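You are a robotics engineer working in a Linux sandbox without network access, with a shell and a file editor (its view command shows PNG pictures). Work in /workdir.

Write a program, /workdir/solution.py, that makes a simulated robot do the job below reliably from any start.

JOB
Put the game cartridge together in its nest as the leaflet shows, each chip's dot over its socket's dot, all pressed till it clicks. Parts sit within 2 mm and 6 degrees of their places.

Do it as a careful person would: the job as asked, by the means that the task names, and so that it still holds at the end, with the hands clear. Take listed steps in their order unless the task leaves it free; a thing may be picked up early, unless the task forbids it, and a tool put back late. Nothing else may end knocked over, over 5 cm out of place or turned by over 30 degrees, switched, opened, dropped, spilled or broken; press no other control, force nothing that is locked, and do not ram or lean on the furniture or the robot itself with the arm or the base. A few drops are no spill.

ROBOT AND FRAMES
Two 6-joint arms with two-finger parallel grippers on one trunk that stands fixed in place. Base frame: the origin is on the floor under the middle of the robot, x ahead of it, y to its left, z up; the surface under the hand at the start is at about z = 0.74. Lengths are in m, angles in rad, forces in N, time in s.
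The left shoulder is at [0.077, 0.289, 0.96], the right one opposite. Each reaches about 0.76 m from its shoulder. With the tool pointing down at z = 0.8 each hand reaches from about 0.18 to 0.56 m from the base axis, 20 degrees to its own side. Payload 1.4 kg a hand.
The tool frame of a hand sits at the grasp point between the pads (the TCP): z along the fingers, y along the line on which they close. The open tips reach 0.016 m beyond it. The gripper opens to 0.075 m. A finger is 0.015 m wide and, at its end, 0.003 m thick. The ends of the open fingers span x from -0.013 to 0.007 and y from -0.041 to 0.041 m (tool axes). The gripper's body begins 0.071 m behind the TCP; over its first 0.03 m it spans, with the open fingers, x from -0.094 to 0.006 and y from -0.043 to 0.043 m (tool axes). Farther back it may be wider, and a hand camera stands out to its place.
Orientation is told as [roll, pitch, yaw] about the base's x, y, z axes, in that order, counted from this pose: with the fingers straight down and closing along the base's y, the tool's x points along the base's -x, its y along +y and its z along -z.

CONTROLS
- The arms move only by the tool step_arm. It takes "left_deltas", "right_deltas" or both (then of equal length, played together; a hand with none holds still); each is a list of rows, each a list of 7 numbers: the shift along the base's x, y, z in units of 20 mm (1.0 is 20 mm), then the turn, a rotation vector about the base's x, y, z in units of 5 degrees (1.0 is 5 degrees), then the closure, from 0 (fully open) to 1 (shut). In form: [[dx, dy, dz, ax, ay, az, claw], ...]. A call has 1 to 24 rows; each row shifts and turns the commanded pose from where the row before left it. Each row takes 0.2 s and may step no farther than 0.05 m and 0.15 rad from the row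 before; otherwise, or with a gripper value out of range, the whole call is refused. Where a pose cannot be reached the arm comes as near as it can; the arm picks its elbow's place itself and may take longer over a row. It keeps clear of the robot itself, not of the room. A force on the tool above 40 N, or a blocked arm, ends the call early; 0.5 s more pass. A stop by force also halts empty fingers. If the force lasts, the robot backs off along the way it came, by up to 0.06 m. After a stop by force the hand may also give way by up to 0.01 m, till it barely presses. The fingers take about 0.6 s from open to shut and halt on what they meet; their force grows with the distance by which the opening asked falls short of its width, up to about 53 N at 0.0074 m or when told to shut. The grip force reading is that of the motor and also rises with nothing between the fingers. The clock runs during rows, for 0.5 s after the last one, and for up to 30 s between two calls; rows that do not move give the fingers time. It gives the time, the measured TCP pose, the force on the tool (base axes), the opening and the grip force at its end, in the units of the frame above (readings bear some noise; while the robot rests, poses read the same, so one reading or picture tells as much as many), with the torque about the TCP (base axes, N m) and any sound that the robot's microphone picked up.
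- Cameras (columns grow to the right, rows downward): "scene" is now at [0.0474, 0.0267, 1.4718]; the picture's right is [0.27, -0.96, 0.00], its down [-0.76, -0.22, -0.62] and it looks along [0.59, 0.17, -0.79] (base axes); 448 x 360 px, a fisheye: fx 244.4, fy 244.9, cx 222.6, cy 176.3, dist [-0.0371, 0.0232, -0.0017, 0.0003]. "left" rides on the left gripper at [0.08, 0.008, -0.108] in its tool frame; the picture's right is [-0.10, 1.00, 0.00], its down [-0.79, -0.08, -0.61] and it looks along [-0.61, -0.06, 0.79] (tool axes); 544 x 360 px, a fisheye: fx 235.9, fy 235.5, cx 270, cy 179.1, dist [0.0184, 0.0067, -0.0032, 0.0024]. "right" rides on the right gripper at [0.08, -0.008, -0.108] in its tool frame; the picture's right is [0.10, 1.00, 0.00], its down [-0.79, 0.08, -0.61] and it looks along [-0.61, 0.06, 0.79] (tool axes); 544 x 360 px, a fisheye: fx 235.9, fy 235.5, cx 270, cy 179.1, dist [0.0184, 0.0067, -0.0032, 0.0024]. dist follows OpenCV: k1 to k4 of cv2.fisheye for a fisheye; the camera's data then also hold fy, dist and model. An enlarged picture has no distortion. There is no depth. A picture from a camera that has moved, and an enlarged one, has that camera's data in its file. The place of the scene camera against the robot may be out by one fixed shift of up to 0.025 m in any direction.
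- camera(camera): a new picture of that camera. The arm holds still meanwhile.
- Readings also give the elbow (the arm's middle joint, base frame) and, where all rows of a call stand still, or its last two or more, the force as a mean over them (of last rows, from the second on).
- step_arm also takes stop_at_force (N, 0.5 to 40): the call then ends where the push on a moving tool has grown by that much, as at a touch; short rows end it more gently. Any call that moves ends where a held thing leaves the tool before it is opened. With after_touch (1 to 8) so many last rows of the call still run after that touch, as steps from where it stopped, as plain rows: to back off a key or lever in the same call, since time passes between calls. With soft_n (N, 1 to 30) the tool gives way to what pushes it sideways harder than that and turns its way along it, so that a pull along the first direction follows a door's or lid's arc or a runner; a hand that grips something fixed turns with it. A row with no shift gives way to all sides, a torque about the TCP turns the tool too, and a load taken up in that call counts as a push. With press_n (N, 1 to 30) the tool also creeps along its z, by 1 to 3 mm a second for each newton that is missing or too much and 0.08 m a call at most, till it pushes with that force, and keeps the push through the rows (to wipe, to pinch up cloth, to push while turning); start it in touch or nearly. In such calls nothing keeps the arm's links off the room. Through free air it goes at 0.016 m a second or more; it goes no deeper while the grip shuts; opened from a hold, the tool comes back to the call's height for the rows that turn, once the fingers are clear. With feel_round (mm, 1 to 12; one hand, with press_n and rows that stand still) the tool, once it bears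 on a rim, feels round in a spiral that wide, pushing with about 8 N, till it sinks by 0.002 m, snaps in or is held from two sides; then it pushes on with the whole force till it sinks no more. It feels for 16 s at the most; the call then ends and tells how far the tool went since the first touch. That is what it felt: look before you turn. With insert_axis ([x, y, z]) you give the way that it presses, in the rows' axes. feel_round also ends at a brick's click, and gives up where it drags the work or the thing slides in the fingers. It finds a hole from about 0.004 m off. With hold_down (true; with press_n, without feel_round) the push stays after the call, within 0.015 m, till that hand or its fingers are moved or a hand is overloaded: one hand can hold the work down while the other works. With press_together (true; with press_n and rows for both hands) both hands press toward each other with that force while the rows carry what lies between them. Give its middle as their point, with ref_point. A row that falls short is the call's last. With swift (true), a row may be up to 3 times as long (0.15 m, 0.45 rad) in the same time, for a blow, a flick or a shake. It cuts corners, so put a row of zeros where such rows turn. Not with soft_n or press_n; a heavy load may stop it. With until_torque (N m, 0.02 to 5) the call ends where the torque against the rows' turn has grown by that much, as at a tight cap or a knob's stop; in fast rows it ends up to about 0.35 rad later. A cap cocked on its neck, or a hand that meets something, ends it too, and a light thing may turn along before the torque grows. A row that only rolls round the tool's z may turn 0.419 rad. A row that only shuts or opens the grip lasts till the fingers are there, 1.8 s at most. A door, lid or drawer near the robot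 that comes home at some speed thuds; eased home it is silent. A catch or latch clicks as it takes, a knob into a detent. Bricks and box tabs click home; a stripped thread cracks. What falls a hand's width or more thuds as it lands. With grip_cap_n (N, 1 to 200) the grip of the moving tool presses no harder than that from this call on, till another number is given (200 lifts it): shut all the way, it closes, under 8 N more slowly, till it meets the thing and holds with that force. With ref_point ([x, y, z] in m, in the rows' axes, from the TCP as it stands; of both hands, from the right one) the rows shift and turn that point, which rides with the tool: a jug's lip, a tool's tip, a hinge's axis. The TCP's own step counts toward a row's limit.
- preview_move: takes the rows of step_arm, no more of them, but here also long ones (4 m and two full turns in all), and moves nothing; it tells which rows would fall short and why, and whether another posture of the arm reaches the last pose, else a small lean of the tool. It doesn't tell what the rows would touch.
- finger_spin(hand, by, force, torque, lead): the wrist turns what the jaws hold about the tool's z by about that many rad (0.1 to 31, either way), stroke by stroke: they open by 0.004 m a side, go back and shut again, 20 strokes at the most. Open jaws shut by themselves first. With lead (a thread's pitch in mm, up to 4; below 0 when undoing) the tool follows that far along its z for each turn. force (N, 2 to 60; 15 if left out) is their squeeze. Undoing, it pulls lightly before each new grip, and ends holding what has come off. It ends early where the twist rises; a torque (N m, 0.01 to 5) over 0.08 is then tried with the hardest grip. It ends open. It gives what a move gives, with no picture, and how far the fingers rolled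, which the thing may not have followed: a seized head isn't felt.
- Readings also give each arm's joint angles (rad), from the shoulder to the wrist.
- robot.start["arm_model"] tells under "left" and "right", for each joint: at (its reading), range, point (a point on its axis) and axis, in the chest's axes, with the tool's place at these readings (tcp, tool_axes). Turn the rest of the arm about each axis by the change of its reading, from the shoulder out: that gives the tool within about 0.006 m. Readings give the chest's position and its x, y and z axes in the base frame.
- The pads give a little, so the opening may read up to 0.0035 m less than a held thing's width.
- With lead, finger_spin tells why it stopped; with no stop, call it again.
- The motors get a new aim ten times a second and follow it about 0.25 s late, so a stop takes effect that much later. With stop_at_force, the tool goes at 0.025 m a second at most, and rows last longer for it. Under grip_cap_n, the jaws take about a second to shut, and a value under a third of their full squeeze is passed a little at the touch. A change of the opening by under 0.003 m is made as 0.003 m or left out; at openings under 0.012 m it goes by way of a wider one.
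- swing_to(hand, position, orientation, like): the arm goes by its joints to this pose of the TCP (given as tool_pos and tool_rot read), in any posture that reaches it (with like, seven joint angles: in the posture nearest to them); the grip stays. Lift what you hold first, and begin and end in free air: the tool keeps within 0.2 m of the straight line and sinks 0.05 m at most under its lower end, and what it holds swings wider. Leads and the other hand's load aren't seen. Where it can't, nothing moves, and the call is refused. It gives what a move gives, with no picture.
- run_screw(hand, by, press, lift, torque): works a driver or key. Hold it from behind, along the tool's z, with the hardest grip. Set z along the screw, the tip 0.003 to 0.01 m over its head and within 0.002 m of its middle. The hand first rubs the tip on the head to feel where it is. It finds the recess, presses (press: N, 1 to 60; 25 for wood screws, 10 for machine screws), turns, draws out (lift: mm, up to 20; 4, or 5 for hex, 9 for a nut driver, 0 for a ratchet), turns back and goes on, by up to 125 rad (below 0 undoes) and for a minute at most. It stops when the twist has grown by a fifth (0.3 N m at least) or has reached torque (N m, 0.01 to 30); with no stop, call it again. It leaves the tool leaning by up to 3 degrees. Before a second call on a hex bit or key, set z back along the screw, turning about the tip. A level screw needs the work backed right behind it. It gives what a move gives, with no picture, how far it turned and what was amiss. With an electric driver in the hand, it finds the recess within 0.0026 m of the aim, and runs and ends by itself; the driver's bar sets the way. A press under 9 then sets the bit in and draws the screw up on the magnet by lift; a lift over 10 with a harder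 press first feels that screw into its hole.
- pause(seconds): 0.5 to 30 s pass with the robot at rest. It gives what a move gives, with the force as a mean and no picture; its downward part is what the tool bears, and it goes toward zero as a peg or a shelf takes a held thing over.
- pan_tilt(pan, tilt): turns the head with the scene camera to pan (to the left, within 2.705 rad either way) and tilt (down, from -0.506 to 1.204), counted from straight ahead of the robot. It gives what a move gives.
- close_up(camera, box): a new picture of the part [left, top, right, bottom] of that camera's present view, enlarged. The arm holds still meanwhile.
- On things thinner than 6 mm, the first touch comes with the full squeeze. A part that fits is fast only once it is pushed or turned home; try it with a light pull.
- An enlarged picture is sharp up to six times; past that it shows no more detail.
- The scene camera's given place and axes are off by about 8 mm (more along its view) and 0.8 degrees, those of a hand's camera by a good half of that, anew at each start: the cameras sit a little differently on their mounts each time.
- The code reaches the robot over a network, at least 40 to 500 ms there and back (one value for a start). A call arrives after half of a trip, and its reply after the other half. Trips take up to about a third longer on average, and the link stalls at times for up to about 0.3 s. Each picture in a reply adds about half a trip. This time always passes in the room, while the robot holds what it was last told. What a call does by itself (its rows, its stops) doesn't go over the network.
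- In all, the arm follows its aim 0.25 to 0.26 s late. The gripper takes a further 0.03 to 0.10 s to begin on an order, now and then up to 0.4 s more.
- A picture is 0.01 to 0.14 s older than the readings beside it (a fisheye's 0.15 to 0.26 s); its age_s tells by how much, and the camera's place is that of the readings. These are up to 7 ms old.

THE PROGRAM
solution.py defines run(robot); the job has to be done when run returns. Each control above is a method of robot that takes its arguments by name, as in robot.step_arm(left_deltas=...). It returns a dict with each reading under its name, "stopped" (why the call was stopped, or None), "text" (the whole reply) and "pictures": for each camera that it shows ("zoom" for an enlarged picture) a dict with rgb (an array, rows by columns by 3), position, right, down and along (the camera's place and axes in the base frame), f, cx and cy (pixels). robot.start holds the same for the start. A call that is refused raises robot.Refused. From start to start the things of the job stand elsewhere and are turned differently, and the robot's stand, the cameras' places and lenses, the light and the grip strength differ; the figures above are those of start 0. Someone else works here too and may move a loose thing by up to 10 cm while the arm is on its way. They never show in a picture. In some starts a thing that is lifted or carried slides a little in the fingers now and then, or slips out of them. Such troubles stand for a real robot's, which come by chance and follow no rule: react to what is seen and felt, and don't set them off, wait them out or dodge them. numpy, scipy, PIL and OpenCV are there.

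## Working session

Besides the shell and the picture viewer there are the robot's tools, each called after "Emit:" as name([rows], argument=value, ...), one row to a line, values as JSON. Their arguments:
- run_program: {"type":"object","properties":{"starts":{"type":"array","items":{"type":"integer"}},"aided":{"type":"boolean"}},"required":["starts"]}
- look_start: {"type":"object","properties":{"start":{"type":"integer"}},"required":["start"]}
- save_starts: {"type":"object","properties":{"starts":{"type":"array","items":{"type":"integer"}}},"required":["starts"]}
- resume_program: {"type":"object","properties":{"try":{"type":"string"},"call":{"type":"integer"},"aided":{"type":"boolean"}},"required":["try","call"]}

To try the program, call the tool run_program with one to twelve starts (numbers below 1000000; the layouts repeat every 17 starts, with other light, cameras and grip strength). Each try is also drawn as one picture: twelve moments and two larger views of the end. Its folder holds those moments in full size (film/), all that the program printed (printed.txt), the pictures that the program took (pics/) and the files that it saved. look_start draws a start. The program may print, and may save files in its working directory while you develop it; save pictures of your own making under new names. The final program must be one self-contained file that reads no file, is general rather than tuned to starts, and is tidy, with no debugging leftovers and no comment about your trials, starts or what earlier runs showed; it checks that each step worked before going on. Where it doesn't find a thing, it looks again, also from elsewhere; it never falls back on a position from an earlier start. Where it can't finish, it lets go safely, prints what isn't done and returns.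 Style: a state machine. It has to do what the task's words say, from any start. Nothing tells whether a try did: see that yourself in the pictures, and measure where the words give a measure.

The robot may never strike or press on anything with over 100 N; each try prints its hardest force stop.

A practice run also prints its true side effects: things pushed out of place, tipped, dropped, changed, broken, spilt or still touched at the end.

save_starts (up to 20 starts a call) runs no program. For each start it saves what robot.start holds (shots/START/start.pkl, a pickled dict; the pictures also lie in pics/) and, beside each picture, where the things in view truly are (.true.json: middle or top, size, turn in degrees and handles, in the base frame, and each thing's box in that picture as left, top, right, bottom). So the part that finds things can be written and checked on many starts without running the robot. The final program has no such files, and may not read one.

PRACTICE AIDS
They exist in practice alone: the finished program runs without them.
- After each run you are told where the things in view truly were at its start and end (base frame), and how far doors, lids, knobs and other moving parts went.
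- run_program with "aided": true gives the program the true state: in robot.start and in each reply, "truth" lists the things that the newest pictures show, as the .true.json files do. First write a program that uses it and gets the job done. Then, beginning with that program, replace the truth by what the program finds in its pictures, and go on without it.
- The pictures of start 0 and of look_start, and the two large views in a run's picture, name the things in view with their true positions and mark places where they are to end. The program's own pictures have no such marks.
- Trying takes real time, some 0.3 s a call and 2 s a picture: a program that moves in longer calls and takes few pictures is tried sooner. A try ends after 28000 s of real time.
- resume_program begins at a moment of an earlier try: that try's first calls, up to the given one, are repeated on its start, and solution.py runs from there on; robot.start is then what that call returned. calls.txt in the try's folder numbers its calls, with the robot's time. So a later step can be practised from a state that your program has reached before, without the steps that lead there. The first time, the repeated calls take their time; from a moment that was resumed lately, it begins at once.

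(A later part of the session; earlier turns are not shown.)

```bash
cd /workdir; ls; wc -l src/*; cat src/a_geometry.py src/b_shapes.py
```

```text
an1.py
an2.py
an3.py
ba.py
board.pkl
build.py
core.py
dev.py
dv.py
ed.py
fingcam.pkl
kin0.py
m_board.py
m_fing.py
m_fing2.py
m_fing3.py
m_front.py
m_misc.py
m_nest.py
m_small.py
mont.py
nest.pkl
pics
replay.py
runs
sh.py
shots
small.pkl
solution.py
src
start0
t1.py
t2.py
t3.py
v
x1.py
   83 src/a_geometry.py
  202 src/b_shapes.py
  171 src/c_vision.py
  228 src/d_arm.py
  170 src/e_bench.py
  140 src/f_plan.py
   93 src/g_skills.py
 1087 total
"""Puts the game cartridge together in its nest.

Lengths are in mm and angles in rad unless a name says otherwise. Poses are 4 x 4
matrices in the tray's frame: its origin is on the mat under the middle of the nest,
x points to the leaflet and z up. A hand's pose is that of the middle of its fingertips.
"""
import itertools

import cv2
import numpy as np

# ---------------------------------------------------------------- rigid geometry

DEG = np.pi / 180
DOWN = np.diag([-1.0, 1.0, -1.0])


def rotation(vector):
    return cv2.Rodrigues(np.array(vector, float))[0]


def rotation_vector(matrix):
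    axis = np.array([matrix[2, 1] - matrix[1, 2], matrix[0, 2] - matrix[2, 0],
                     matrix[1, 0] - matrix[0, 1]]) / 2
    sine, cosine = np.linalg.norm(axis), (np.trace(matrix) - 1) / 2
    if cosine < -0.99:
        return cv2.Rodrigues(np.ascontiguousarray(matrix))[0].ravel()
    return axis if sine < 1e-9 else axis * np.arctan2(sine, cosine) / sine


def pose(point=(0, 0, 0), axes=np.eye(3)):
    result = np.eye(4)
    result[:3, :3], result[:3, 3] = axes, point
    return result


def level(x, y, z, yaw_deg=0.0):
    return pose((x, y, z), rotation((0, 0, yaw_deg * DEG)))


def hand_pose(point, yaw_deg, pitch_deg):
    """Fingers down; a positive pitch leans their tips away from the hand's camera."""
    return level(*point, yaw_deg) @ pose(axes=rotation((0, -pitch_deg * DEG, 0)) @ DOWN)


def inverse(frame):
    return pose(-frame[:3, :3].T @ frame[:3, 3], frame[:3, :3].T)


def carry(frame, points):
    return np.asarray(points) @ frame[:3, :3].T + frame[:3, 3]


def raised(frame, height):
    return pose((0, 0, height)) @ frame


def twist(step, centre):
    """The motion that shifts by step[:3] and turns by step[3:] about the centre."""
    axes = rotation(step[3:])
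    return pose(centre - axes @ centre + step[:3], axes)


def gap(goal, frame):
    """The shift and turn that take a frame to its goal."""
    return np.r_[goal[:3, 3] - frame[:3, 3], rotation_vector(goal[:3, :3] @ frame[:3, :3].T)]


def yaw_of(frame):
    return np.arctan2(-frame[0, 1], frame[1, 1]) / DEG


def tilt_of(frame):
    return np.arccos(np.clip(frame[2, 2], -1, 1)) / DEG


def spread(shift, turn_deg, axes=np.eye(3)):
    """The covariance of a pose, from its standard deviations along the given axes."""
    both = np.kron(np.eye(2), axes)
    deviations = np.r_[np.ones(3) * shift, np.ones(3) * turn_deg * DEG]
    return both @ np.diag(deviations ** 2) @ both.T


# ---------------------------------------------------------------- what the things look like

class Shape:
    """Points on a thing's visible edges, and boxes that fill its body.

    An edge's shade is 1 where its left side (the inside of an outline) is the brighter
    one, -1 where it is the darker one and 0 where the light decides.
    """

    def __init__(self, spacing=1.5):
        self.spacing = spacing
        self.points, self.tangents = np.zeros((0, 3)), np.zeros((0, 3))
        self.shades, self.boxes = np.zeros(0), np.zeros((0, 2, 3))

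    def add(self, points, tangents, shade):
        self.points = np.vstack([self.points, points])
        self.tangents = np.vstack([self.tangents, np.broadcast_to(tangents, points.shape)])
        self.shades = np.r_[self.shades, np.broadcast_to(shade, len(points))]

    def line(self, start, end, shade=0, margin=0.7):
        span = np.subtract(end, start, dtype=float)
        length = np.linalg.norm(span)
        count = max(1, round((length - 2 * margin) / self.spacing))
        along = margin + (length - 2 * margin) * (np.arange(count) + 0.5) / count
        self.add(start + np.outer(along, span / length), span / length, shade)

    def path(self, corners, z, shade=0, margin=0.7):
        for start, end in zip(corners, corners[1:]):
            self.line((*start, z), (*end, z), shade, margin)

    def rectangle(self, x, y, width, length, z, shade=0, margin=0.7):
        signs = (1, -1), (1, 1), (-1, 1), (-1, -1), (1, -1)
        self.path([(x + a * width / 2, y + b * length / 2) for a, b in signs], z, shade, margin)

    def circle(self, x, y, radius, z, shade=0):
        count = max(14, round(2 * np.pi * radius / self.spacing))
        angle = np.arange(count) * 2 * np.pi / count
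        cos, sin, zero = np.cos(angle), np.sin(angle), np.zeros(count)
        self.add(np.c_[x + radius * cos, y + radius * sin, z + zero], np.c_[-sin, cos, zero], shade)

    def box(self, x, y, width, length, bottom, top):
        corners = [(x - width / 2, y - length / 2, bottom), (x + width / 2, y + length / 2, top)]
        self.boxes = np.concatenate([self.boxes, [corners]])

    def include(self, other, frame=np.eye(4), chosen=slice(None)):
        self.add(carry(frame, other.points[chosen]), other.tangents[chosen] @ frame[:3, :3].T,
                 other.shades[chosen])
        return self


PEGS = (18, 34), (0, -40)


def nest_shape():
    """The nest with the back shell in it."""
    shape = Shape(2.0)
    shape.rectangle(0, 0, 85.7, 127.65, 5.75, 1, 5)
    shape.box(0, 0, 85, 127, 0, 5.75)
    shape.path([(-29, 50), (-29, -50), (29, -50), (29, 50)], 13.8)
    shape.path([(-26.5, 50), (-26.5, -47.5), (26.5, -47.5), (26.5, 50)], 13.8, -1)
    shape.line((26, 50, 8.1), (-26, 50, 8.1), -1)
    shape.box(0, -48.75, 58, 2.5, 5.75, 13.8)
    for y, left, right in (34, -26, 13), (-3, -26, 26), (-40, -26, -5), (-40, 5, 26):
        shape.line((left, y - 1.57, 11.5), (right, y - 1.57, 11.5), 1)
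        shape.line((right, y + 1.57, 11.5), (left, y + 1.57, 11.5), 1)
    for x, y in PEGS:
        shape.circle(x, y, 4.56, 11.5, 1)
        shape.box(x, y, 3.5, 3.5, 11.5, 16.5)
    for a in -1, 1:
        shape.box(a * 27.75, 0, 2.5, 100, 5.75, 13.8)
        for b in -1, 1:
            top = [(31.5, 52.5), (31.5, 37.9), (36.07, 37.9), (36.07, 57.1), (16.9, 57.1),
                   (16.9, 52.5), (31.5, 52.5)]
            shape.path([(a * x, b * y) for x, y in top], 18.05, margin=0.5)
            shape.path([(a * 29.06, b * 37.9), (a * 29.06, b * 50.2), (a * 16.9, b * 50.2)], 15.8)
            shape.box(a * 33.78, b * 47.5, 4.57, 19.2, 5.75, 18.05)
            shape.box(a * 26.48, b * 54.8, 19.17, 4.6, 5.75, 18.05)
    return shape


PADS = (50, -125, 10.2), (-20, -125, 10.2), (-90, -125, 10.2)
BOARD_FOAM, CELL_POST, SHIELD_BLOCK = (35, 140, 12), (15, -190, 9), (-55, -190, 8)
MAT_LOW, MAT_HIGH = np.array([-185, -240]), np.array([115, 240])
LEAFLET_FOOT, LEAFLET_LEAN = 120, 0.5


def tray_shape():
    """All that is fixed on the tray: the nest, the parts' holders and the job ticket."""
    shape = nest_shape()
    for x, y, top in PADS:
        shape.rectangle(x, y, 29.86, 51.93, 10, 0, 2)
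        shape.rectangle(x, y, 29.86, 51.93, 0.2, -1, 2)
        shape.box(x, y, 29.7, 51.8, 0, 10)
    for (x, y, top), size in (BOARD_FOAM, (30, 70)), (CELL_POST, (9, 9)), (SHIELD_BLOCK, (12, 26)):
        shape.box(x, y, *size, 0, top)
    shape.box(110, 190, 12, 80, 0, 46)
    return shape


def board_shape():
    shape = Shape(2.0)
    shape.rectangle(0, 0, 50.6, 89.7, 1.6, 0, 2.5)
    shape.box(0, 0, 50.6, 89.7, 0, 1.6)
    shape.line((-23.5, 38.57, 1.6), (23.5, 38.57, 1.6), 1)
    for x, y in PEGS:
        shape.circle(x, y, 3.81, 1.6)
        shape.circle(x, y, 2.76, 1.6, -1)
    for x, y, width, length in (13.5, 8, 20.09, 42.68), (-13.5, 13, 20.09, 32.54), (-13, -11.5, 22.36, 12.45):
        shape.rectangle(x, y, width, length, 6.07, 0, 2)
        shape.box(x, y, width, length, 1.6, 6.07)
    for side in -1, 1:
        shape.rectangle(13.5 + side * 7.62, 8, 1.64, 39.78, 6.07, -1, 0.6)
        shape.rectangle(-13.5 + side * 7.62, 13, 1.64, 29.6, 6.07, -1, 0.6)
        shape.rectangle(-13, -11.5 + side * 3.81, 19.46, 1.64, 6.07, -1, 0.6)
    for x, y in (13.5, 26.73), (-13.5, 26.65), (-21.56, -11.5):
        shape.circle(x, y, 1.88, 6.14, 1)
    shape.circle(13, -28, 11.62, 2.77)
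    shape.rectangle(13, -28, 3.19, 12.18, 2.82, 1, 0.5)
    for a, b in itertools.product((-1, 1), repeat=2):
        shape.box(13 + a * 8, -28 + b * 8, 3, 3, 1.6, 6)
    shape.rectangle(-14, -30.5, 15.08, 17.07, 3.76, 0, 1.2)
    shape.box(-14, -30.5, 15.08, 17.07, 1.6, 3.76)
    shape.rectangle(-14, -30.5, 9.09, 9.09, 5.05, -1)
    shape.box(-14, -30.5, 9.09, 9.09, 1.6, 5.05)
    return shape


CHIP_HEIGHT = 7.3


def chip_shape(width, length, pins, pin_reach, dot, label_length=None):
    """A chip standing on its pins, with its dot toward +y."""
    shape = Shape(1.2)
    shape.rectangle(0, 0, width, length, CHIP_HEIGHT)
    shape.box(0, 0, width, length, 3.5, CHIP_HEIGHT)
    shape.circle(0, dot, 1.88, CHIP_HEIGHT, 1)
    if label_length:
        shape.rectangle(0, -2.5, 11.13, label_length, CHIP_HEIGHT, 1)
    shoulder = CHIP_HEIGHT - 1.8
    for side, y in itertools.product((-1, 1), (np.arange(pins) - (pins - 1) / 2) * 2.54):
        shape.add(np.array([[side * pin_reach, y, shoulder]]), (0, side, 0), 1)
        for end in -1, 1:
            shape.add(np.array([[side * (pin_reach - 0.4), y + end * 0.775, shoulder]]), (-end, 0, 0), 1)
    return shape


def cell_shape():
    shape = Shape(0.8)
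    shape.circle(0, 0, 9.7, 3.1)
    shape.box(0, 0, 18, 8, 0, 3.1)
    shape.box(0, 0, 8, 18, 0, 3.1)
    shape.box(0, 0, 13.6, 13.6, 0, 3.1)
    return shape


def shield_shape():
    shape = Shape(0.8)
    shape.rectangle(0, 0, 18.1, 20.05, 5.1, 0, 1.2)
    shape.box(0, 0, 18.1, 20.05, 0, 5.1)
    return shape


def front_shape():
    shape = Shape(2.0)
    shape.rectangle(0, 0, 58, 100, 12, 0, 2)
    shape.box(0, 0, 58, 100, 0, 12)
    shape.rectangle(0, 7.9, 46.08, 66.2, 12)
    shape.circle(14.55, -13.35, 4.05, 12, 1)
    shape.path([(0, -25.2), (-5.5, -13.3), (9.3, 1.25), (-7.3, 17.2), (3.8, 27.8), (-9.1, 41)], 12, 1)
    return shape


FINGER_FRONT = 6.4


def finger_section(height):
    """A finger's back edge, inner face and outer face at this height above its tip."""
    return -6.44 - 0.842 * height, 0.03 * height - 0.16, max(2.8 + 0.173 * height, 0.412 * height - 3.62)


def finger_corners(side, opening, heights):
    corners = []
    for height in heights:
        back, inner, outer = finger_section(height)
        corners += [(x, side * (opening / 2 + y), -height)
                    for x, y in ((FINGER_FRONT, inner), (FINGER_FRONT, outer), (back, inner), (back, inner + 2.8))]
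    return np.array(corners)


def fingers_shape(opening):
    """The outline of both fingers as their own camera sees it."""
    shape = Shape(0.7)
    for side in -1, 1:
        for low, high in (2, 26), (31, 50):
            shape.line(*finger_corners(side, opening, (low, high))[[1, 5]], side, 0)
        shape.line(*finger_corners(side, opening, (2, 35))[[2, 6]], -side, 0)
        inner, end = side * (opening / 2 - 0.16), side * (opening / 2 + 1.9)
        shape.line((4.4, inner, -0.1), (-2.1, inner, -0.1), -side, 0)
        shape.add(np.array([(6.2, end + y, -0.1) for y in np.linspace(-0.3, 0.3, 6)]), (0, 1, 0), 1)
    return shape
```

```bash
cd /workdir; cat src/c_vision.py src/d_arm.py
```

```text
# ---------------------------------------------------------------- fitting shapes to pictures

def camera_pose(picture):
    left, _, right = np.linalg.svd(np.c_[picture["right"], picture["down"], picture["along"]])
    return pose(1000 * np.array(picture["position"]), left @ right)


def slopes(image, blur):
    smooth = cv2.GaussianBlur(image.astype(np.float32), (0, 0), blur)
    return cv2.Sobel(smooth, -1, 1, 0) / 8, cv2.Sobel(smooth, -1, 0, 1) / 8


def sample(image, pixels, method=cv2.INTER_LINEAR):
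    return cv2.remap(image, pixels.astype(np.float32), None, method, borderMode=cv2.BORDER_REPLICATE)


class Fit:
    """The motion that lays a shape on a picture, and how well it then agrees with it."""

    def __init__(self, motion, information, matched, seen):
        self.motion, self.information, self.matched, self.seen = motion, information, matched, seen
        self.quality = matched / max(seen, 20)


class View:
    """An enlarged picture, with the pose of its camera."""

    DIRECTIONS = 16

    def __init__(self, picture, camera):
        self.rgb, self.camera = picture["rgb"], camera
        self.focal, self.middle = picture["f"], np.array([picture["cx"], picture["cy"]])
        self.registered = False
        self.covered = np.zeros(self.rgb.shape[:2], np.uint8)
        self.slopes = {blur: slopes(self.rgb, blur) for blur in (1.0, 1.6)}

    def project(self, points):
        local = (points - self.camera[:3, 3]) @ self.camera[:3, :3]
        return local[..., :2] / np.maximum(local[..., 2:], 1) * self.focal + self.middle

    def cover(self, corners, margin=3):
        """Leaves out the part of the picture that a convex body hides."""
        hull = cv2.convexHull(np.round(self.project(corners)).astype(np.int32))
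        cv2.fillConvexPoly(self.covered, hull, 1)
        cv2.polylines(self.covered, [hull], True, 1, 2 * margin)

    def clear(self, pixels):
        size = np.array(self.rgb.shape[1::-1])
        held = np.clip(pixels, 0, size - 1).astype(int)
        inside = ((pixels > 4) & (pixels < size - 5)).all(-1)
        return inside & (self.covered[held[..., 1], held[..., 0]] == 0)

    def unhidden(self, shape, frame, solids):
        """The edges of a shape that none of the solids, (shape, pose) pairs, hides."""
        points = carry(frame, shape.points)
        seen = np.ones(len(points), bool)
        for solid, place in solids:
            starts = carry(inverse(place), points)[:, None]
            rays = carry(inverse(place), self.camera[:3, 3]) - starts + 1e-9
            low, high = (solid.boxes[:, 0] + 0.1 - starts) / rays, (solid.boxes[:, 1] - 0.1 - starts) / rays
            enter, leave = np.minimum(low, high).max(2), np.maximum(low, high).min(2)
            seen &= ~(leave > np.maximum(enter, 0) + 1e-3).any(1)
        return Shape().include(shape, frame, seen)

    def find_edges(self, points, tangents, shades, reach):
        """For each point, the picture's edge nearest to it, sought across its direction."""
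        pixels = self.project(points)
        along = self.project(points + 0.1 * tangents) - pixels
        normals = np.c_[along[:, 1], -along[:, 0]] / (np.linalg.norm(along, axis=1)[:, None] + 1e-9)
        offsets = np.arange(-reach - 1, reach + 1.01, 0.5)
        grid = pixels[:, None] + offsets[:, None] * normals[:, None]
        dx, dy = (sample(s, grid, cv2.INTER_CUBIC) for s in self.slopes[1.0 if reach < 6 else 1.6])
        nx, ny = normals[:, None, :1], normals[:, None, 1:]
        across, askew = dx * nx + dy * ny, dx * ny - dy * nx
        strength = np.sqrt((across ** 2).mean(2))
        before, here, after = strength[:, :-2], strength[:, 1:-1], strength[:, 2:]
        fitting = (across.sum(2) * shades[:, None] >= 0) & (strength > 1.5 * np.sqrt((askew ** 2).mean(2)))
        peaks = (here >= before) & (here > after) & (here > 1.2) & fitting[:, 1:-1]
        merit = peaks * np.sqrt(here) * np.exp(-0.5 * (offsets[1:-1] / (0.6 * reach)) ** 2)
        best = np.arange(len(points)), merit.argmax(1)
        bend = before[best] - 2 * here[best] + after[best] - 1e-9
        offset = offsets[1:-1][best[1]] + np.clip(0.25 * (before[best] - after[best]) / bend, -0.5, 0.5)
        found = pixels + offset[:, None] * normals
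        seen = self.clear(pixels)
        weights = here[best] / (here[best] + 4) * (merit[best] > 0) * seen * self.clear(found)
        return found, normals, weights, seen

    def fit(self, edges, centre, doubt, guess=np.eye(4), reaches=(7, 5, 4, 3, 2, 2)):
        """Moves the edges about the centre, within the doubt (a covariance), onto the picture's."""
        if len(edges.points) < 10:
            return Fit(guess, np.zeros((6, 6)), 0, 0)
        prior, motion, axes = np.linalg.inv(doubt), guess, self.camera[:3, :3]
        for reach in reaches:
            found, normals, weights, seen = self.find_edges(
                carry(motion, edges.points), edges.tangents @ motion[:3, :3].T, edges.shades, reach)
            for _ in range(3):
                points, pivot = carry(motion, edges.points), carry(motion, centre)
                local = (points - self.camera[:3, 3]) @ axes
                depth = np.maximum(local[:, 2:], 1)
                errors = ((self.project(points) - found) * normals).sum(1)
                push = np.c_[normals, -(normals * local[:, :2] / depth).sum(1)] * self.focal / depth @ axes.T
                jacobian = np.c_[push, np.cross(points - pivot, push)]
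                trust = weights / (1 + (errors / (0.3 * reach)) ** 2)
                information = jacobian.T @ (jacobian * trust[:, None])
                moved = np.r_[pivot - centre, rotation_vector(motion[:3, :3])]
                step = np.linalg.solve(information + prior, -jacobian.T @ (trust * errors) - prior @ moved)
                motion = twist(step, pivot) @ motion
        return Fit(motion, information, int(((np.abs(errors) < 1) & (weights > 0)).sum()), int(seen.sum()))

    def edge_maps(self, corner, cells, cell):
        """Seen from above on the corner's level: the strength of edges, by direction and shade."""
        rows, columns = np.mgrid[0:cells[0], 0:cells[1]]
        pixels = self.project(corner + cell * np.dstack([rows, columns, 0 * rows]))
        footprint = cell * self.focal / np.linalg.norm(corner - self.camera[:3, 3])
        dy, dx = slopes(sample(cv2.GaussianBlur(self.rgb, (0, 0), 0.35 * footprint), pixels), 0.8)
        total = (dx ** 2 + dy ** 2).mean(2) + 1
        clear, widen, maps = self.clear(pixels), np.ones((3, 3), np.uint8), {}
        half = self.DIRECTIONS // 2
        for k in range(half):
            across = dx * np.float32(np.cos(k * np.pi / half)) + dy * np.float32(np.sin(k * np.pi / half))
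            power = (across ** 2).mean(2)
            strength = np.sqrt(power) / (np.sqrt(power) + 4) * (power / total) ** 3
            rising = across.sum(2) > 0
            for keys, keep in ((((k, 0), (k + half, 0)), 1), (((k, 1), (k + half, -1)), rising),
                               (((k, -1), (k + half, 1)), ~rising)):
                layer = (strength * keep).astype(np.float32)
                layer = 0.5 * (layer + cv2.dilate(layer, widen))
                layer = (layer - 0.7 * cv2.blur(layer, (11, 11))) * clear
                maps.update(dict.fromkeys(keys, layer))
        return maps

    def search(self, edges, guesses, reach, cell, count=3):
        """The best few of the guesses (motions of the edges), each also shifted level by up to reach."""
        if len(edges.points) < 10:
            return []
        chosen = np.linspace(0, len(edges.points) - 1, min(len(edges.points), 160)).astype(int)
        eye, plane = self.camera[:3, 3], np.median(edges.points[:, 2])

        def flatten(points):
            return (eye + (points - eye) * (plane - eye[2]) / (points[..., 2:] - eye[2]))[..., :2]

        points = np.array([carry(guess, edges.points[chosen]) for guess in guesses])
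        tangents = np.array([edges.tangents[chosen] @ guess[:3, :3].T for guess in guesses])
        flat = flatten(points)
        along = flatten(points + 0.1 * tangents) - flat
        bins = np.round(np.arctan2(along[..., 0], -along[..., 1]) * self.DIRECTIONS / (2 * np.pi))
        bins = bins.astype(int) % self.DIRECTIONS
        steps = np.ceil(np.ones(2) * reach / cell).astype(int)
        origin = flat.min((0, 1))
        starts = np.round((flat - origin) / cell).astype(int)
        size = 2 * steps + 1
        maps = self.edge_maps(np.r_[origin - steps * cell, plane], starts.max((0, 1)) + size, cell)
        ranked = []
        for guess, corners, directions, places in zip(guesses, starts, bins, points):
            score = np.zeros(size, np.float32)
            for (i, j), direction, shade in zip(corners, directions, edges.shades[chosen]):
                score += maps[direction, shade][i:i + size[0], j:j + size[1]]
            for _ in range(2):
                peak = np.array(np.unravel_index(score.argmax(), size))
                shift = np.r_[(peak - steps) * cell, 0]
                ranked.append((score.max(), pose(shift) @ guess, places + shift))
                cv2.circle(score, (int(peak[1]), int(peak[0])), 4, -1e3, -1)
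        best = []
        for _, motion, places in sorted(ranked, key=lambda entry: -entry[0]):
            if all(np.linalg.norm(places - other, axis=1).mean() > 3 * cell for _, other in best):
                best.append((motion, places))
                if len(best) == count:
                    break
        return [motion for motion, _ in best]


# ---------------------------------------------------------------- the arms

JOINTS = [0, 1, 3, 4, 5, 6]
TCP_TO_TIPS = pose((0, 0, 16))
FULL_OPENING = 75.0
ROW_SHIFT, ROW_TURN, ROWS_PER_CALL = 45.0, 0.14, 24


class Chain:
    """An arm's kinematics in the robot's base frame, for many postures at once."""

    def __init__(self, start, side):
        model, chest = start["arm_model"][side], np.array(start["chest position"])
        self.zero = np.array(model["at"])[JOINTS]
        self.pivots = 1000 * (np.array(model["point"])[JOINTS] + chest)
        axes = np.array(model["axis"])[JOINTS]
        self.axes = axes / np.linalg.norm(axes, axis=1)[:, None]
        left, _, right = np.linalg.svd(np.array(model["tool_axes"]).T)
        self.tips = pose(1000 * (np.array(model["tcp"]) + chest), left @ right) @ TCP_TO_TIPS
        self.low, self.high = np.array(model["range"])[JOINTS].T + [[0.03], [-0.03]]
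        self.low[2] = 0.36  # keeps the elbow bent

    def forward(self, angles):
        """The fingertips' poses and their Jacobians."""
        angles = np.asarray(angles)
        frame = np.broadcast_to(np.eye(4), angles.shape[:-1] + (4, 4))
        axes, pivots = [], []
        for k, (axis, pivot) in enumerate(zip(self.axes, self.pivots)):
            axes.append(frame[..., :3, :3] @ axis)
            pivots.append(frame[..., :3, :3] @ pivot + frame[..., :3, 3])
            spin = np.zeros((4, 4))
            spin[:3, :3], spin[:3, 3] = np.cross(np.eye(3), axis), np.cross(pivot, axis)
            angle = (angles[..., k] - self.zero[k])[..., None, None]
            frame = frame @ (np.eye(4) + np.sin(angle) * spin + (1 - np.cos(angle)) * spin @ spin)
        frame = frame @ self.tips
        axes, pivots = np.stack(axes, -2), np.stack(pivots, -2)
        columns = np.concatenate([np.cross(axes, frame[..., None, :3, 3] - pivots), axes], -1)
        return frame, np.swapaxes(columns, -1, -2)

    def first_guess(self, goals):
        def bearing(vectors):
            return np.arctan2(vectors[..., 1], vectors[..., 0])

        def wrapped(angle):
            return (angle + np.pi) % (2 * np.pi) - np.pi

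        upright = np.array([0, 0.7, 1.4, 0.9, np.pi / 2, 0])
        frame, jacobian = self.forward(upright)
        swing = wrapped(bearing(goals[:, :3, 3] - self.pivots[0]) - bearing(frame[:3, 3] - self.pivots[0]))
        roll = wrapped(bearing(goals[:, :3, 1]) - bearing(frame[:3, 1]) - swing)
        angles = np.tile(upright, (len(goals), 1))
        angles[:, 0], angles[:, 5] = swing * jacobian[5, 0], roll * jacobian[5, 5]
        return angles

    def solve(self, goals, offsets, angles=None):
        """Joint readings for the goals, given the joints' offsets, and whether each is reached."""
        angles = self.first_guess(goals) if angles is None else angles
        scale = np.array([1, 1, 1, 200, 200, 200])
        for _ in range(25):
            frames, jacobians = self.forward(angles + offsets)
            turn = np.cross(frames[:, :3, :3], goals[:, :3, :3], axis=1).sum(2) / 2
            errors = np.c_[goals[:, :3, 3] - frames[:, :3, 3], turn] * scale
            if np.abs(errors).max() < 0.01:
                break
            transposed = np.swapaxes(jacobians, 1, 2) * scale
            normal = transposed @ np.swapaxes(transposed, 1, 2) + 20 * np.eye(6)
            steps = np.linalg.solve(normal, transposed @ errors[..., None])[..., 0]
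            steps /= np.maximum(1, np.abs(steps).max(1, keepdims=True) / 0.4)
            angles = np.clip(angles + steps, self.low, self.high)
        return angles, np.abs(errors).max(1) < 0.5


class Arm:
    """One arm: where its fingertips truly are, and how to move its soft, sticky joints.

    A Kalman filter holds the errors of the six joint readings and of the base's place
    on the tray (x, y, z, yaw); every picture of known things corrects them.
    """

    LEAST_STEP = np.array([4, 7, 6, 7, 4.5, 6]) / 1000
    STEP_SCATTER = np.array([1.5, 2.5, 2.5, 2.5, 2, 2]) / 1000

    def __init__(self, robot, side):
        self.robot, self.side, self.chain = robot, side, Chain(robot.start, side)
        self.reading = robot.start
        self.aim = self.angles
        self.closure = 0.0
        self.lag = np.array([[-7, -26, -13, -15, -11, -10], [7, 18, 10, 8, 11, 10]]) / 1000
        self.base = np.eye(4)
        self.errors = np.zeros(10)
        self.doubt = np.diag(np.r_[0.015, 0.02, 0.02, 0.04, 0.04, 0.04, 20, 20, 8, 0.02] ** 2)
        self.seen_at = self.angles
        self.camera = None
        self.mount_known = False
        self.sounds = []

    @property
    def angles(self):
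        return np.array(self.reading[self.side + "_joint angles"])[JOINTS]

    @property
    def opening(self):
        return 1000 * self.reading[self.side + "_gripper_width"]

    def footing(self):
        return pose(self.errors[6:9], rotation((0, 0, self.errors[9]))) @ self.base

    def tips_and_jacobian(self):
        frame, jacobian = self.chain.forward(self.angles + self.errors[:6])
        footing = self.footing()
        return footing @ frame, np.kron(np.eye(2), footing[:3, :3]) @ jacobian

    @property
    def tips(self):
        return self.tips_and_jacobian()[0]

    def solve(self, goals, angles=None):
        return self.chain.solve(inverse(self.footing()) @ np.array(goals), self.errors[:6], angles)

    # The filter

    def sensitivity(self):
        tips, jacobian = self.tips_and_jacobian()
        swing = np.r_[np.cross((0, 0, 1), tips[:3, 3] - self.errors[6:9]), 0, 0, 1]
        return np.c_[jacobian, np.eye(6)[:, :3], swing]

    def expect(self):
        """The covariance of the fingertips' pose, grown by the way since the last picture."""
        way = np.abs(self.angles - self.seen_at)
        self.seen_at = self.angles
        self.doubt[:6, :6] += np.diag(0.002 ** 2 + (0.015 * way) ** 2 + (0.01 * np.linalg.norm(way)) ** 2)
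        sensitivity = self.sensitivity()
        return sensitivity @ self.doubt @ sensitivity.T

    def correct(self, tips, information):
        sensitivity = self.sensitivity()
        shared = self.doubt @ sensitivity.T
        expected = sensitivity @ shared
        for _ in range(3):
            self.errors += shared @ np.linalg.solve(expected, gap(tips, self.tips))
        self.doubt -= shared @ np.linalg.solve(np.eye(6) + information @ expected, information) @ shared.T

    # Motion

    def send(self, rows, **options):
        self.reading = self.robot.step_arm(**{self.side + "_deltas": np.array(rows).tolist()}, **options)
        self.sounds += [line for line in self.reading["text"].splitlines() if "click" in line]

    def play(self, aims, rest=1, **options):
        """Leads the joints' aims through the given postures, a row or more for each."""
        rows = []
        for aim in list(aims) + [aims[-1]] * rest:
            for count in itertools.count(1):
                frames = self.chain.forward(np.linspace(self.aim, aim, count + 1))[0] @ inverse(TCP_TO_TIPS)
                steps = np.array([gap(after, before) for before, after in zip(frames, frames[1:])])
                if (np.linalg.norm(steps.reshape(-1, 2, 3), axis=2) < (ROW_SHIFT, ROW_TURN)).all():
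                    break
            rows += [np.r_[step[:3] / 20, step[3:] / (5 * DEG), self.closure] for step in steps]
            self.aim = aim
        for first in range(0, len(rows), ROWS_PER_CALL):
            self.send(rows[first:first + ROWS_PER_CALL], **options)
            if self.reading["stopped"] or "out of reach" in self.reading["text"]:
                self.aim = self.angles
                return False
        return True

    def follow(self, postures, rest=1, free=True):
        """Takes the joints through the postures, leading each by what friction holds it back."""
        way = np.diff(np.vstack([self.angles, postures]), axis=0)
        lead = np.where(way > 0, self.lag[1], self.lag[0])
        done = self.play(postures + np.where(np.abs(way) > 1e-4, lead, self.lag.mean(0)), rest)
        if done and free:
            self.learn_lag(self.angles - postures[0] + way[0], way[-1])
        return done

    def learn_lag(self, moved, last_way):
        for joint in np.flatnonzero((np.abs(moved) > 0.003) & (np.abs(last_way) > 1e-4)):
            sense = int(last_way[joint] > 0)
            surprise = np.clip((self.aim - self.angles)[joint] - self.lag[sense, joint], -0.02, 0.02)
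            self.lag[:, joint] += 0.2 * surprise
            self.lag[sense, joint] += 0.2 * surprise

    def way_to(self, goal, end, speed):
        """Postures up to the end: along a straight line, or, for a swing, at its height."""
        start, origin = self.angles, self.tips
        way = gap(goal, origin)
        count = int(np.ceil(max(1, np.linalg.norm(way[:3]) / (0.2 * speed), 1.25 * np.abs(end - start).max() / ROW_TURN)))
        shares = np.r_[np.arange(1, count), count - 0.25, count][:, None] / count
        postures, line = start + shares * (end - start), origin[:3, 3] + shares * way[:3]
        frames = self.footing() @ self.chain.forward(postures + self.errors[:6])[0]
        frames[:, :3, 3] = line
        straight, reached = self.solve(frames, postures)
        if reached.all() and np.linalg.norm(way[3:]) < 0.3:
            return straight
        lifting = np.array([0, 1, 0, -1, 0, 0])
        for _ in range(3):
            frames, jacobians = self.chain.forward(postures + self.errors[:6])
            short = line[:, 2] - (self.footing() @ frames)[:, 2, 3]
            postures = postures + np.outer(short / (jacobians[:, 2] @ lifting), lifting)
        return np.clip(postures, self.chain.low, self.chain.high)

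    def move(self, goal, speed=150, free=True):
        """Tells whether the hand got to the goal. It stays where it is if that is out of reach."""
        (end,), (reached,) = self.solve([goal])
        return reached and self.follow(self.way_to(goal, end, speed), free=free)

    def nudge(self, wanted, tolerance, free=True):
        """One small step by the wanted shift and turn, with the joints that can do it best."""
        jacobian = self.tips_and_jacobian()[1]
        weighted, target = tolerance @ jacobian, tolerance @ wanted
        best_cost, best = target @ target, np.zeros(6)
        for chosen in itertools.product((False, True), repeat=6):
            moving, step = np.array(chosen), np.zeros(6)
            if moving.any():
                step[moving] = np.linalg.lstsq(weighted[:, moving], target, rcond=None)[0]
                step = np.sign(step) * np.maximum(np.abs(step), self.LEAST_STEP)
                cost = ((weighted @ step - target) ** 2).sum() + ((weighted * self.STEP_SCATTER * moving) ** 2).sum()
                if cost < best_cost:
                    best_cost, best = cost, step
        if best.any():
            self.follow((self.angles + best)[None], free=free)
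        return best.any()

    def set_opening(self, opening, **options):
        self.closure = float(np.clip(1 - opening / FULL_OPENING, 0, 1))
        self.play([self.aim], **options)
```

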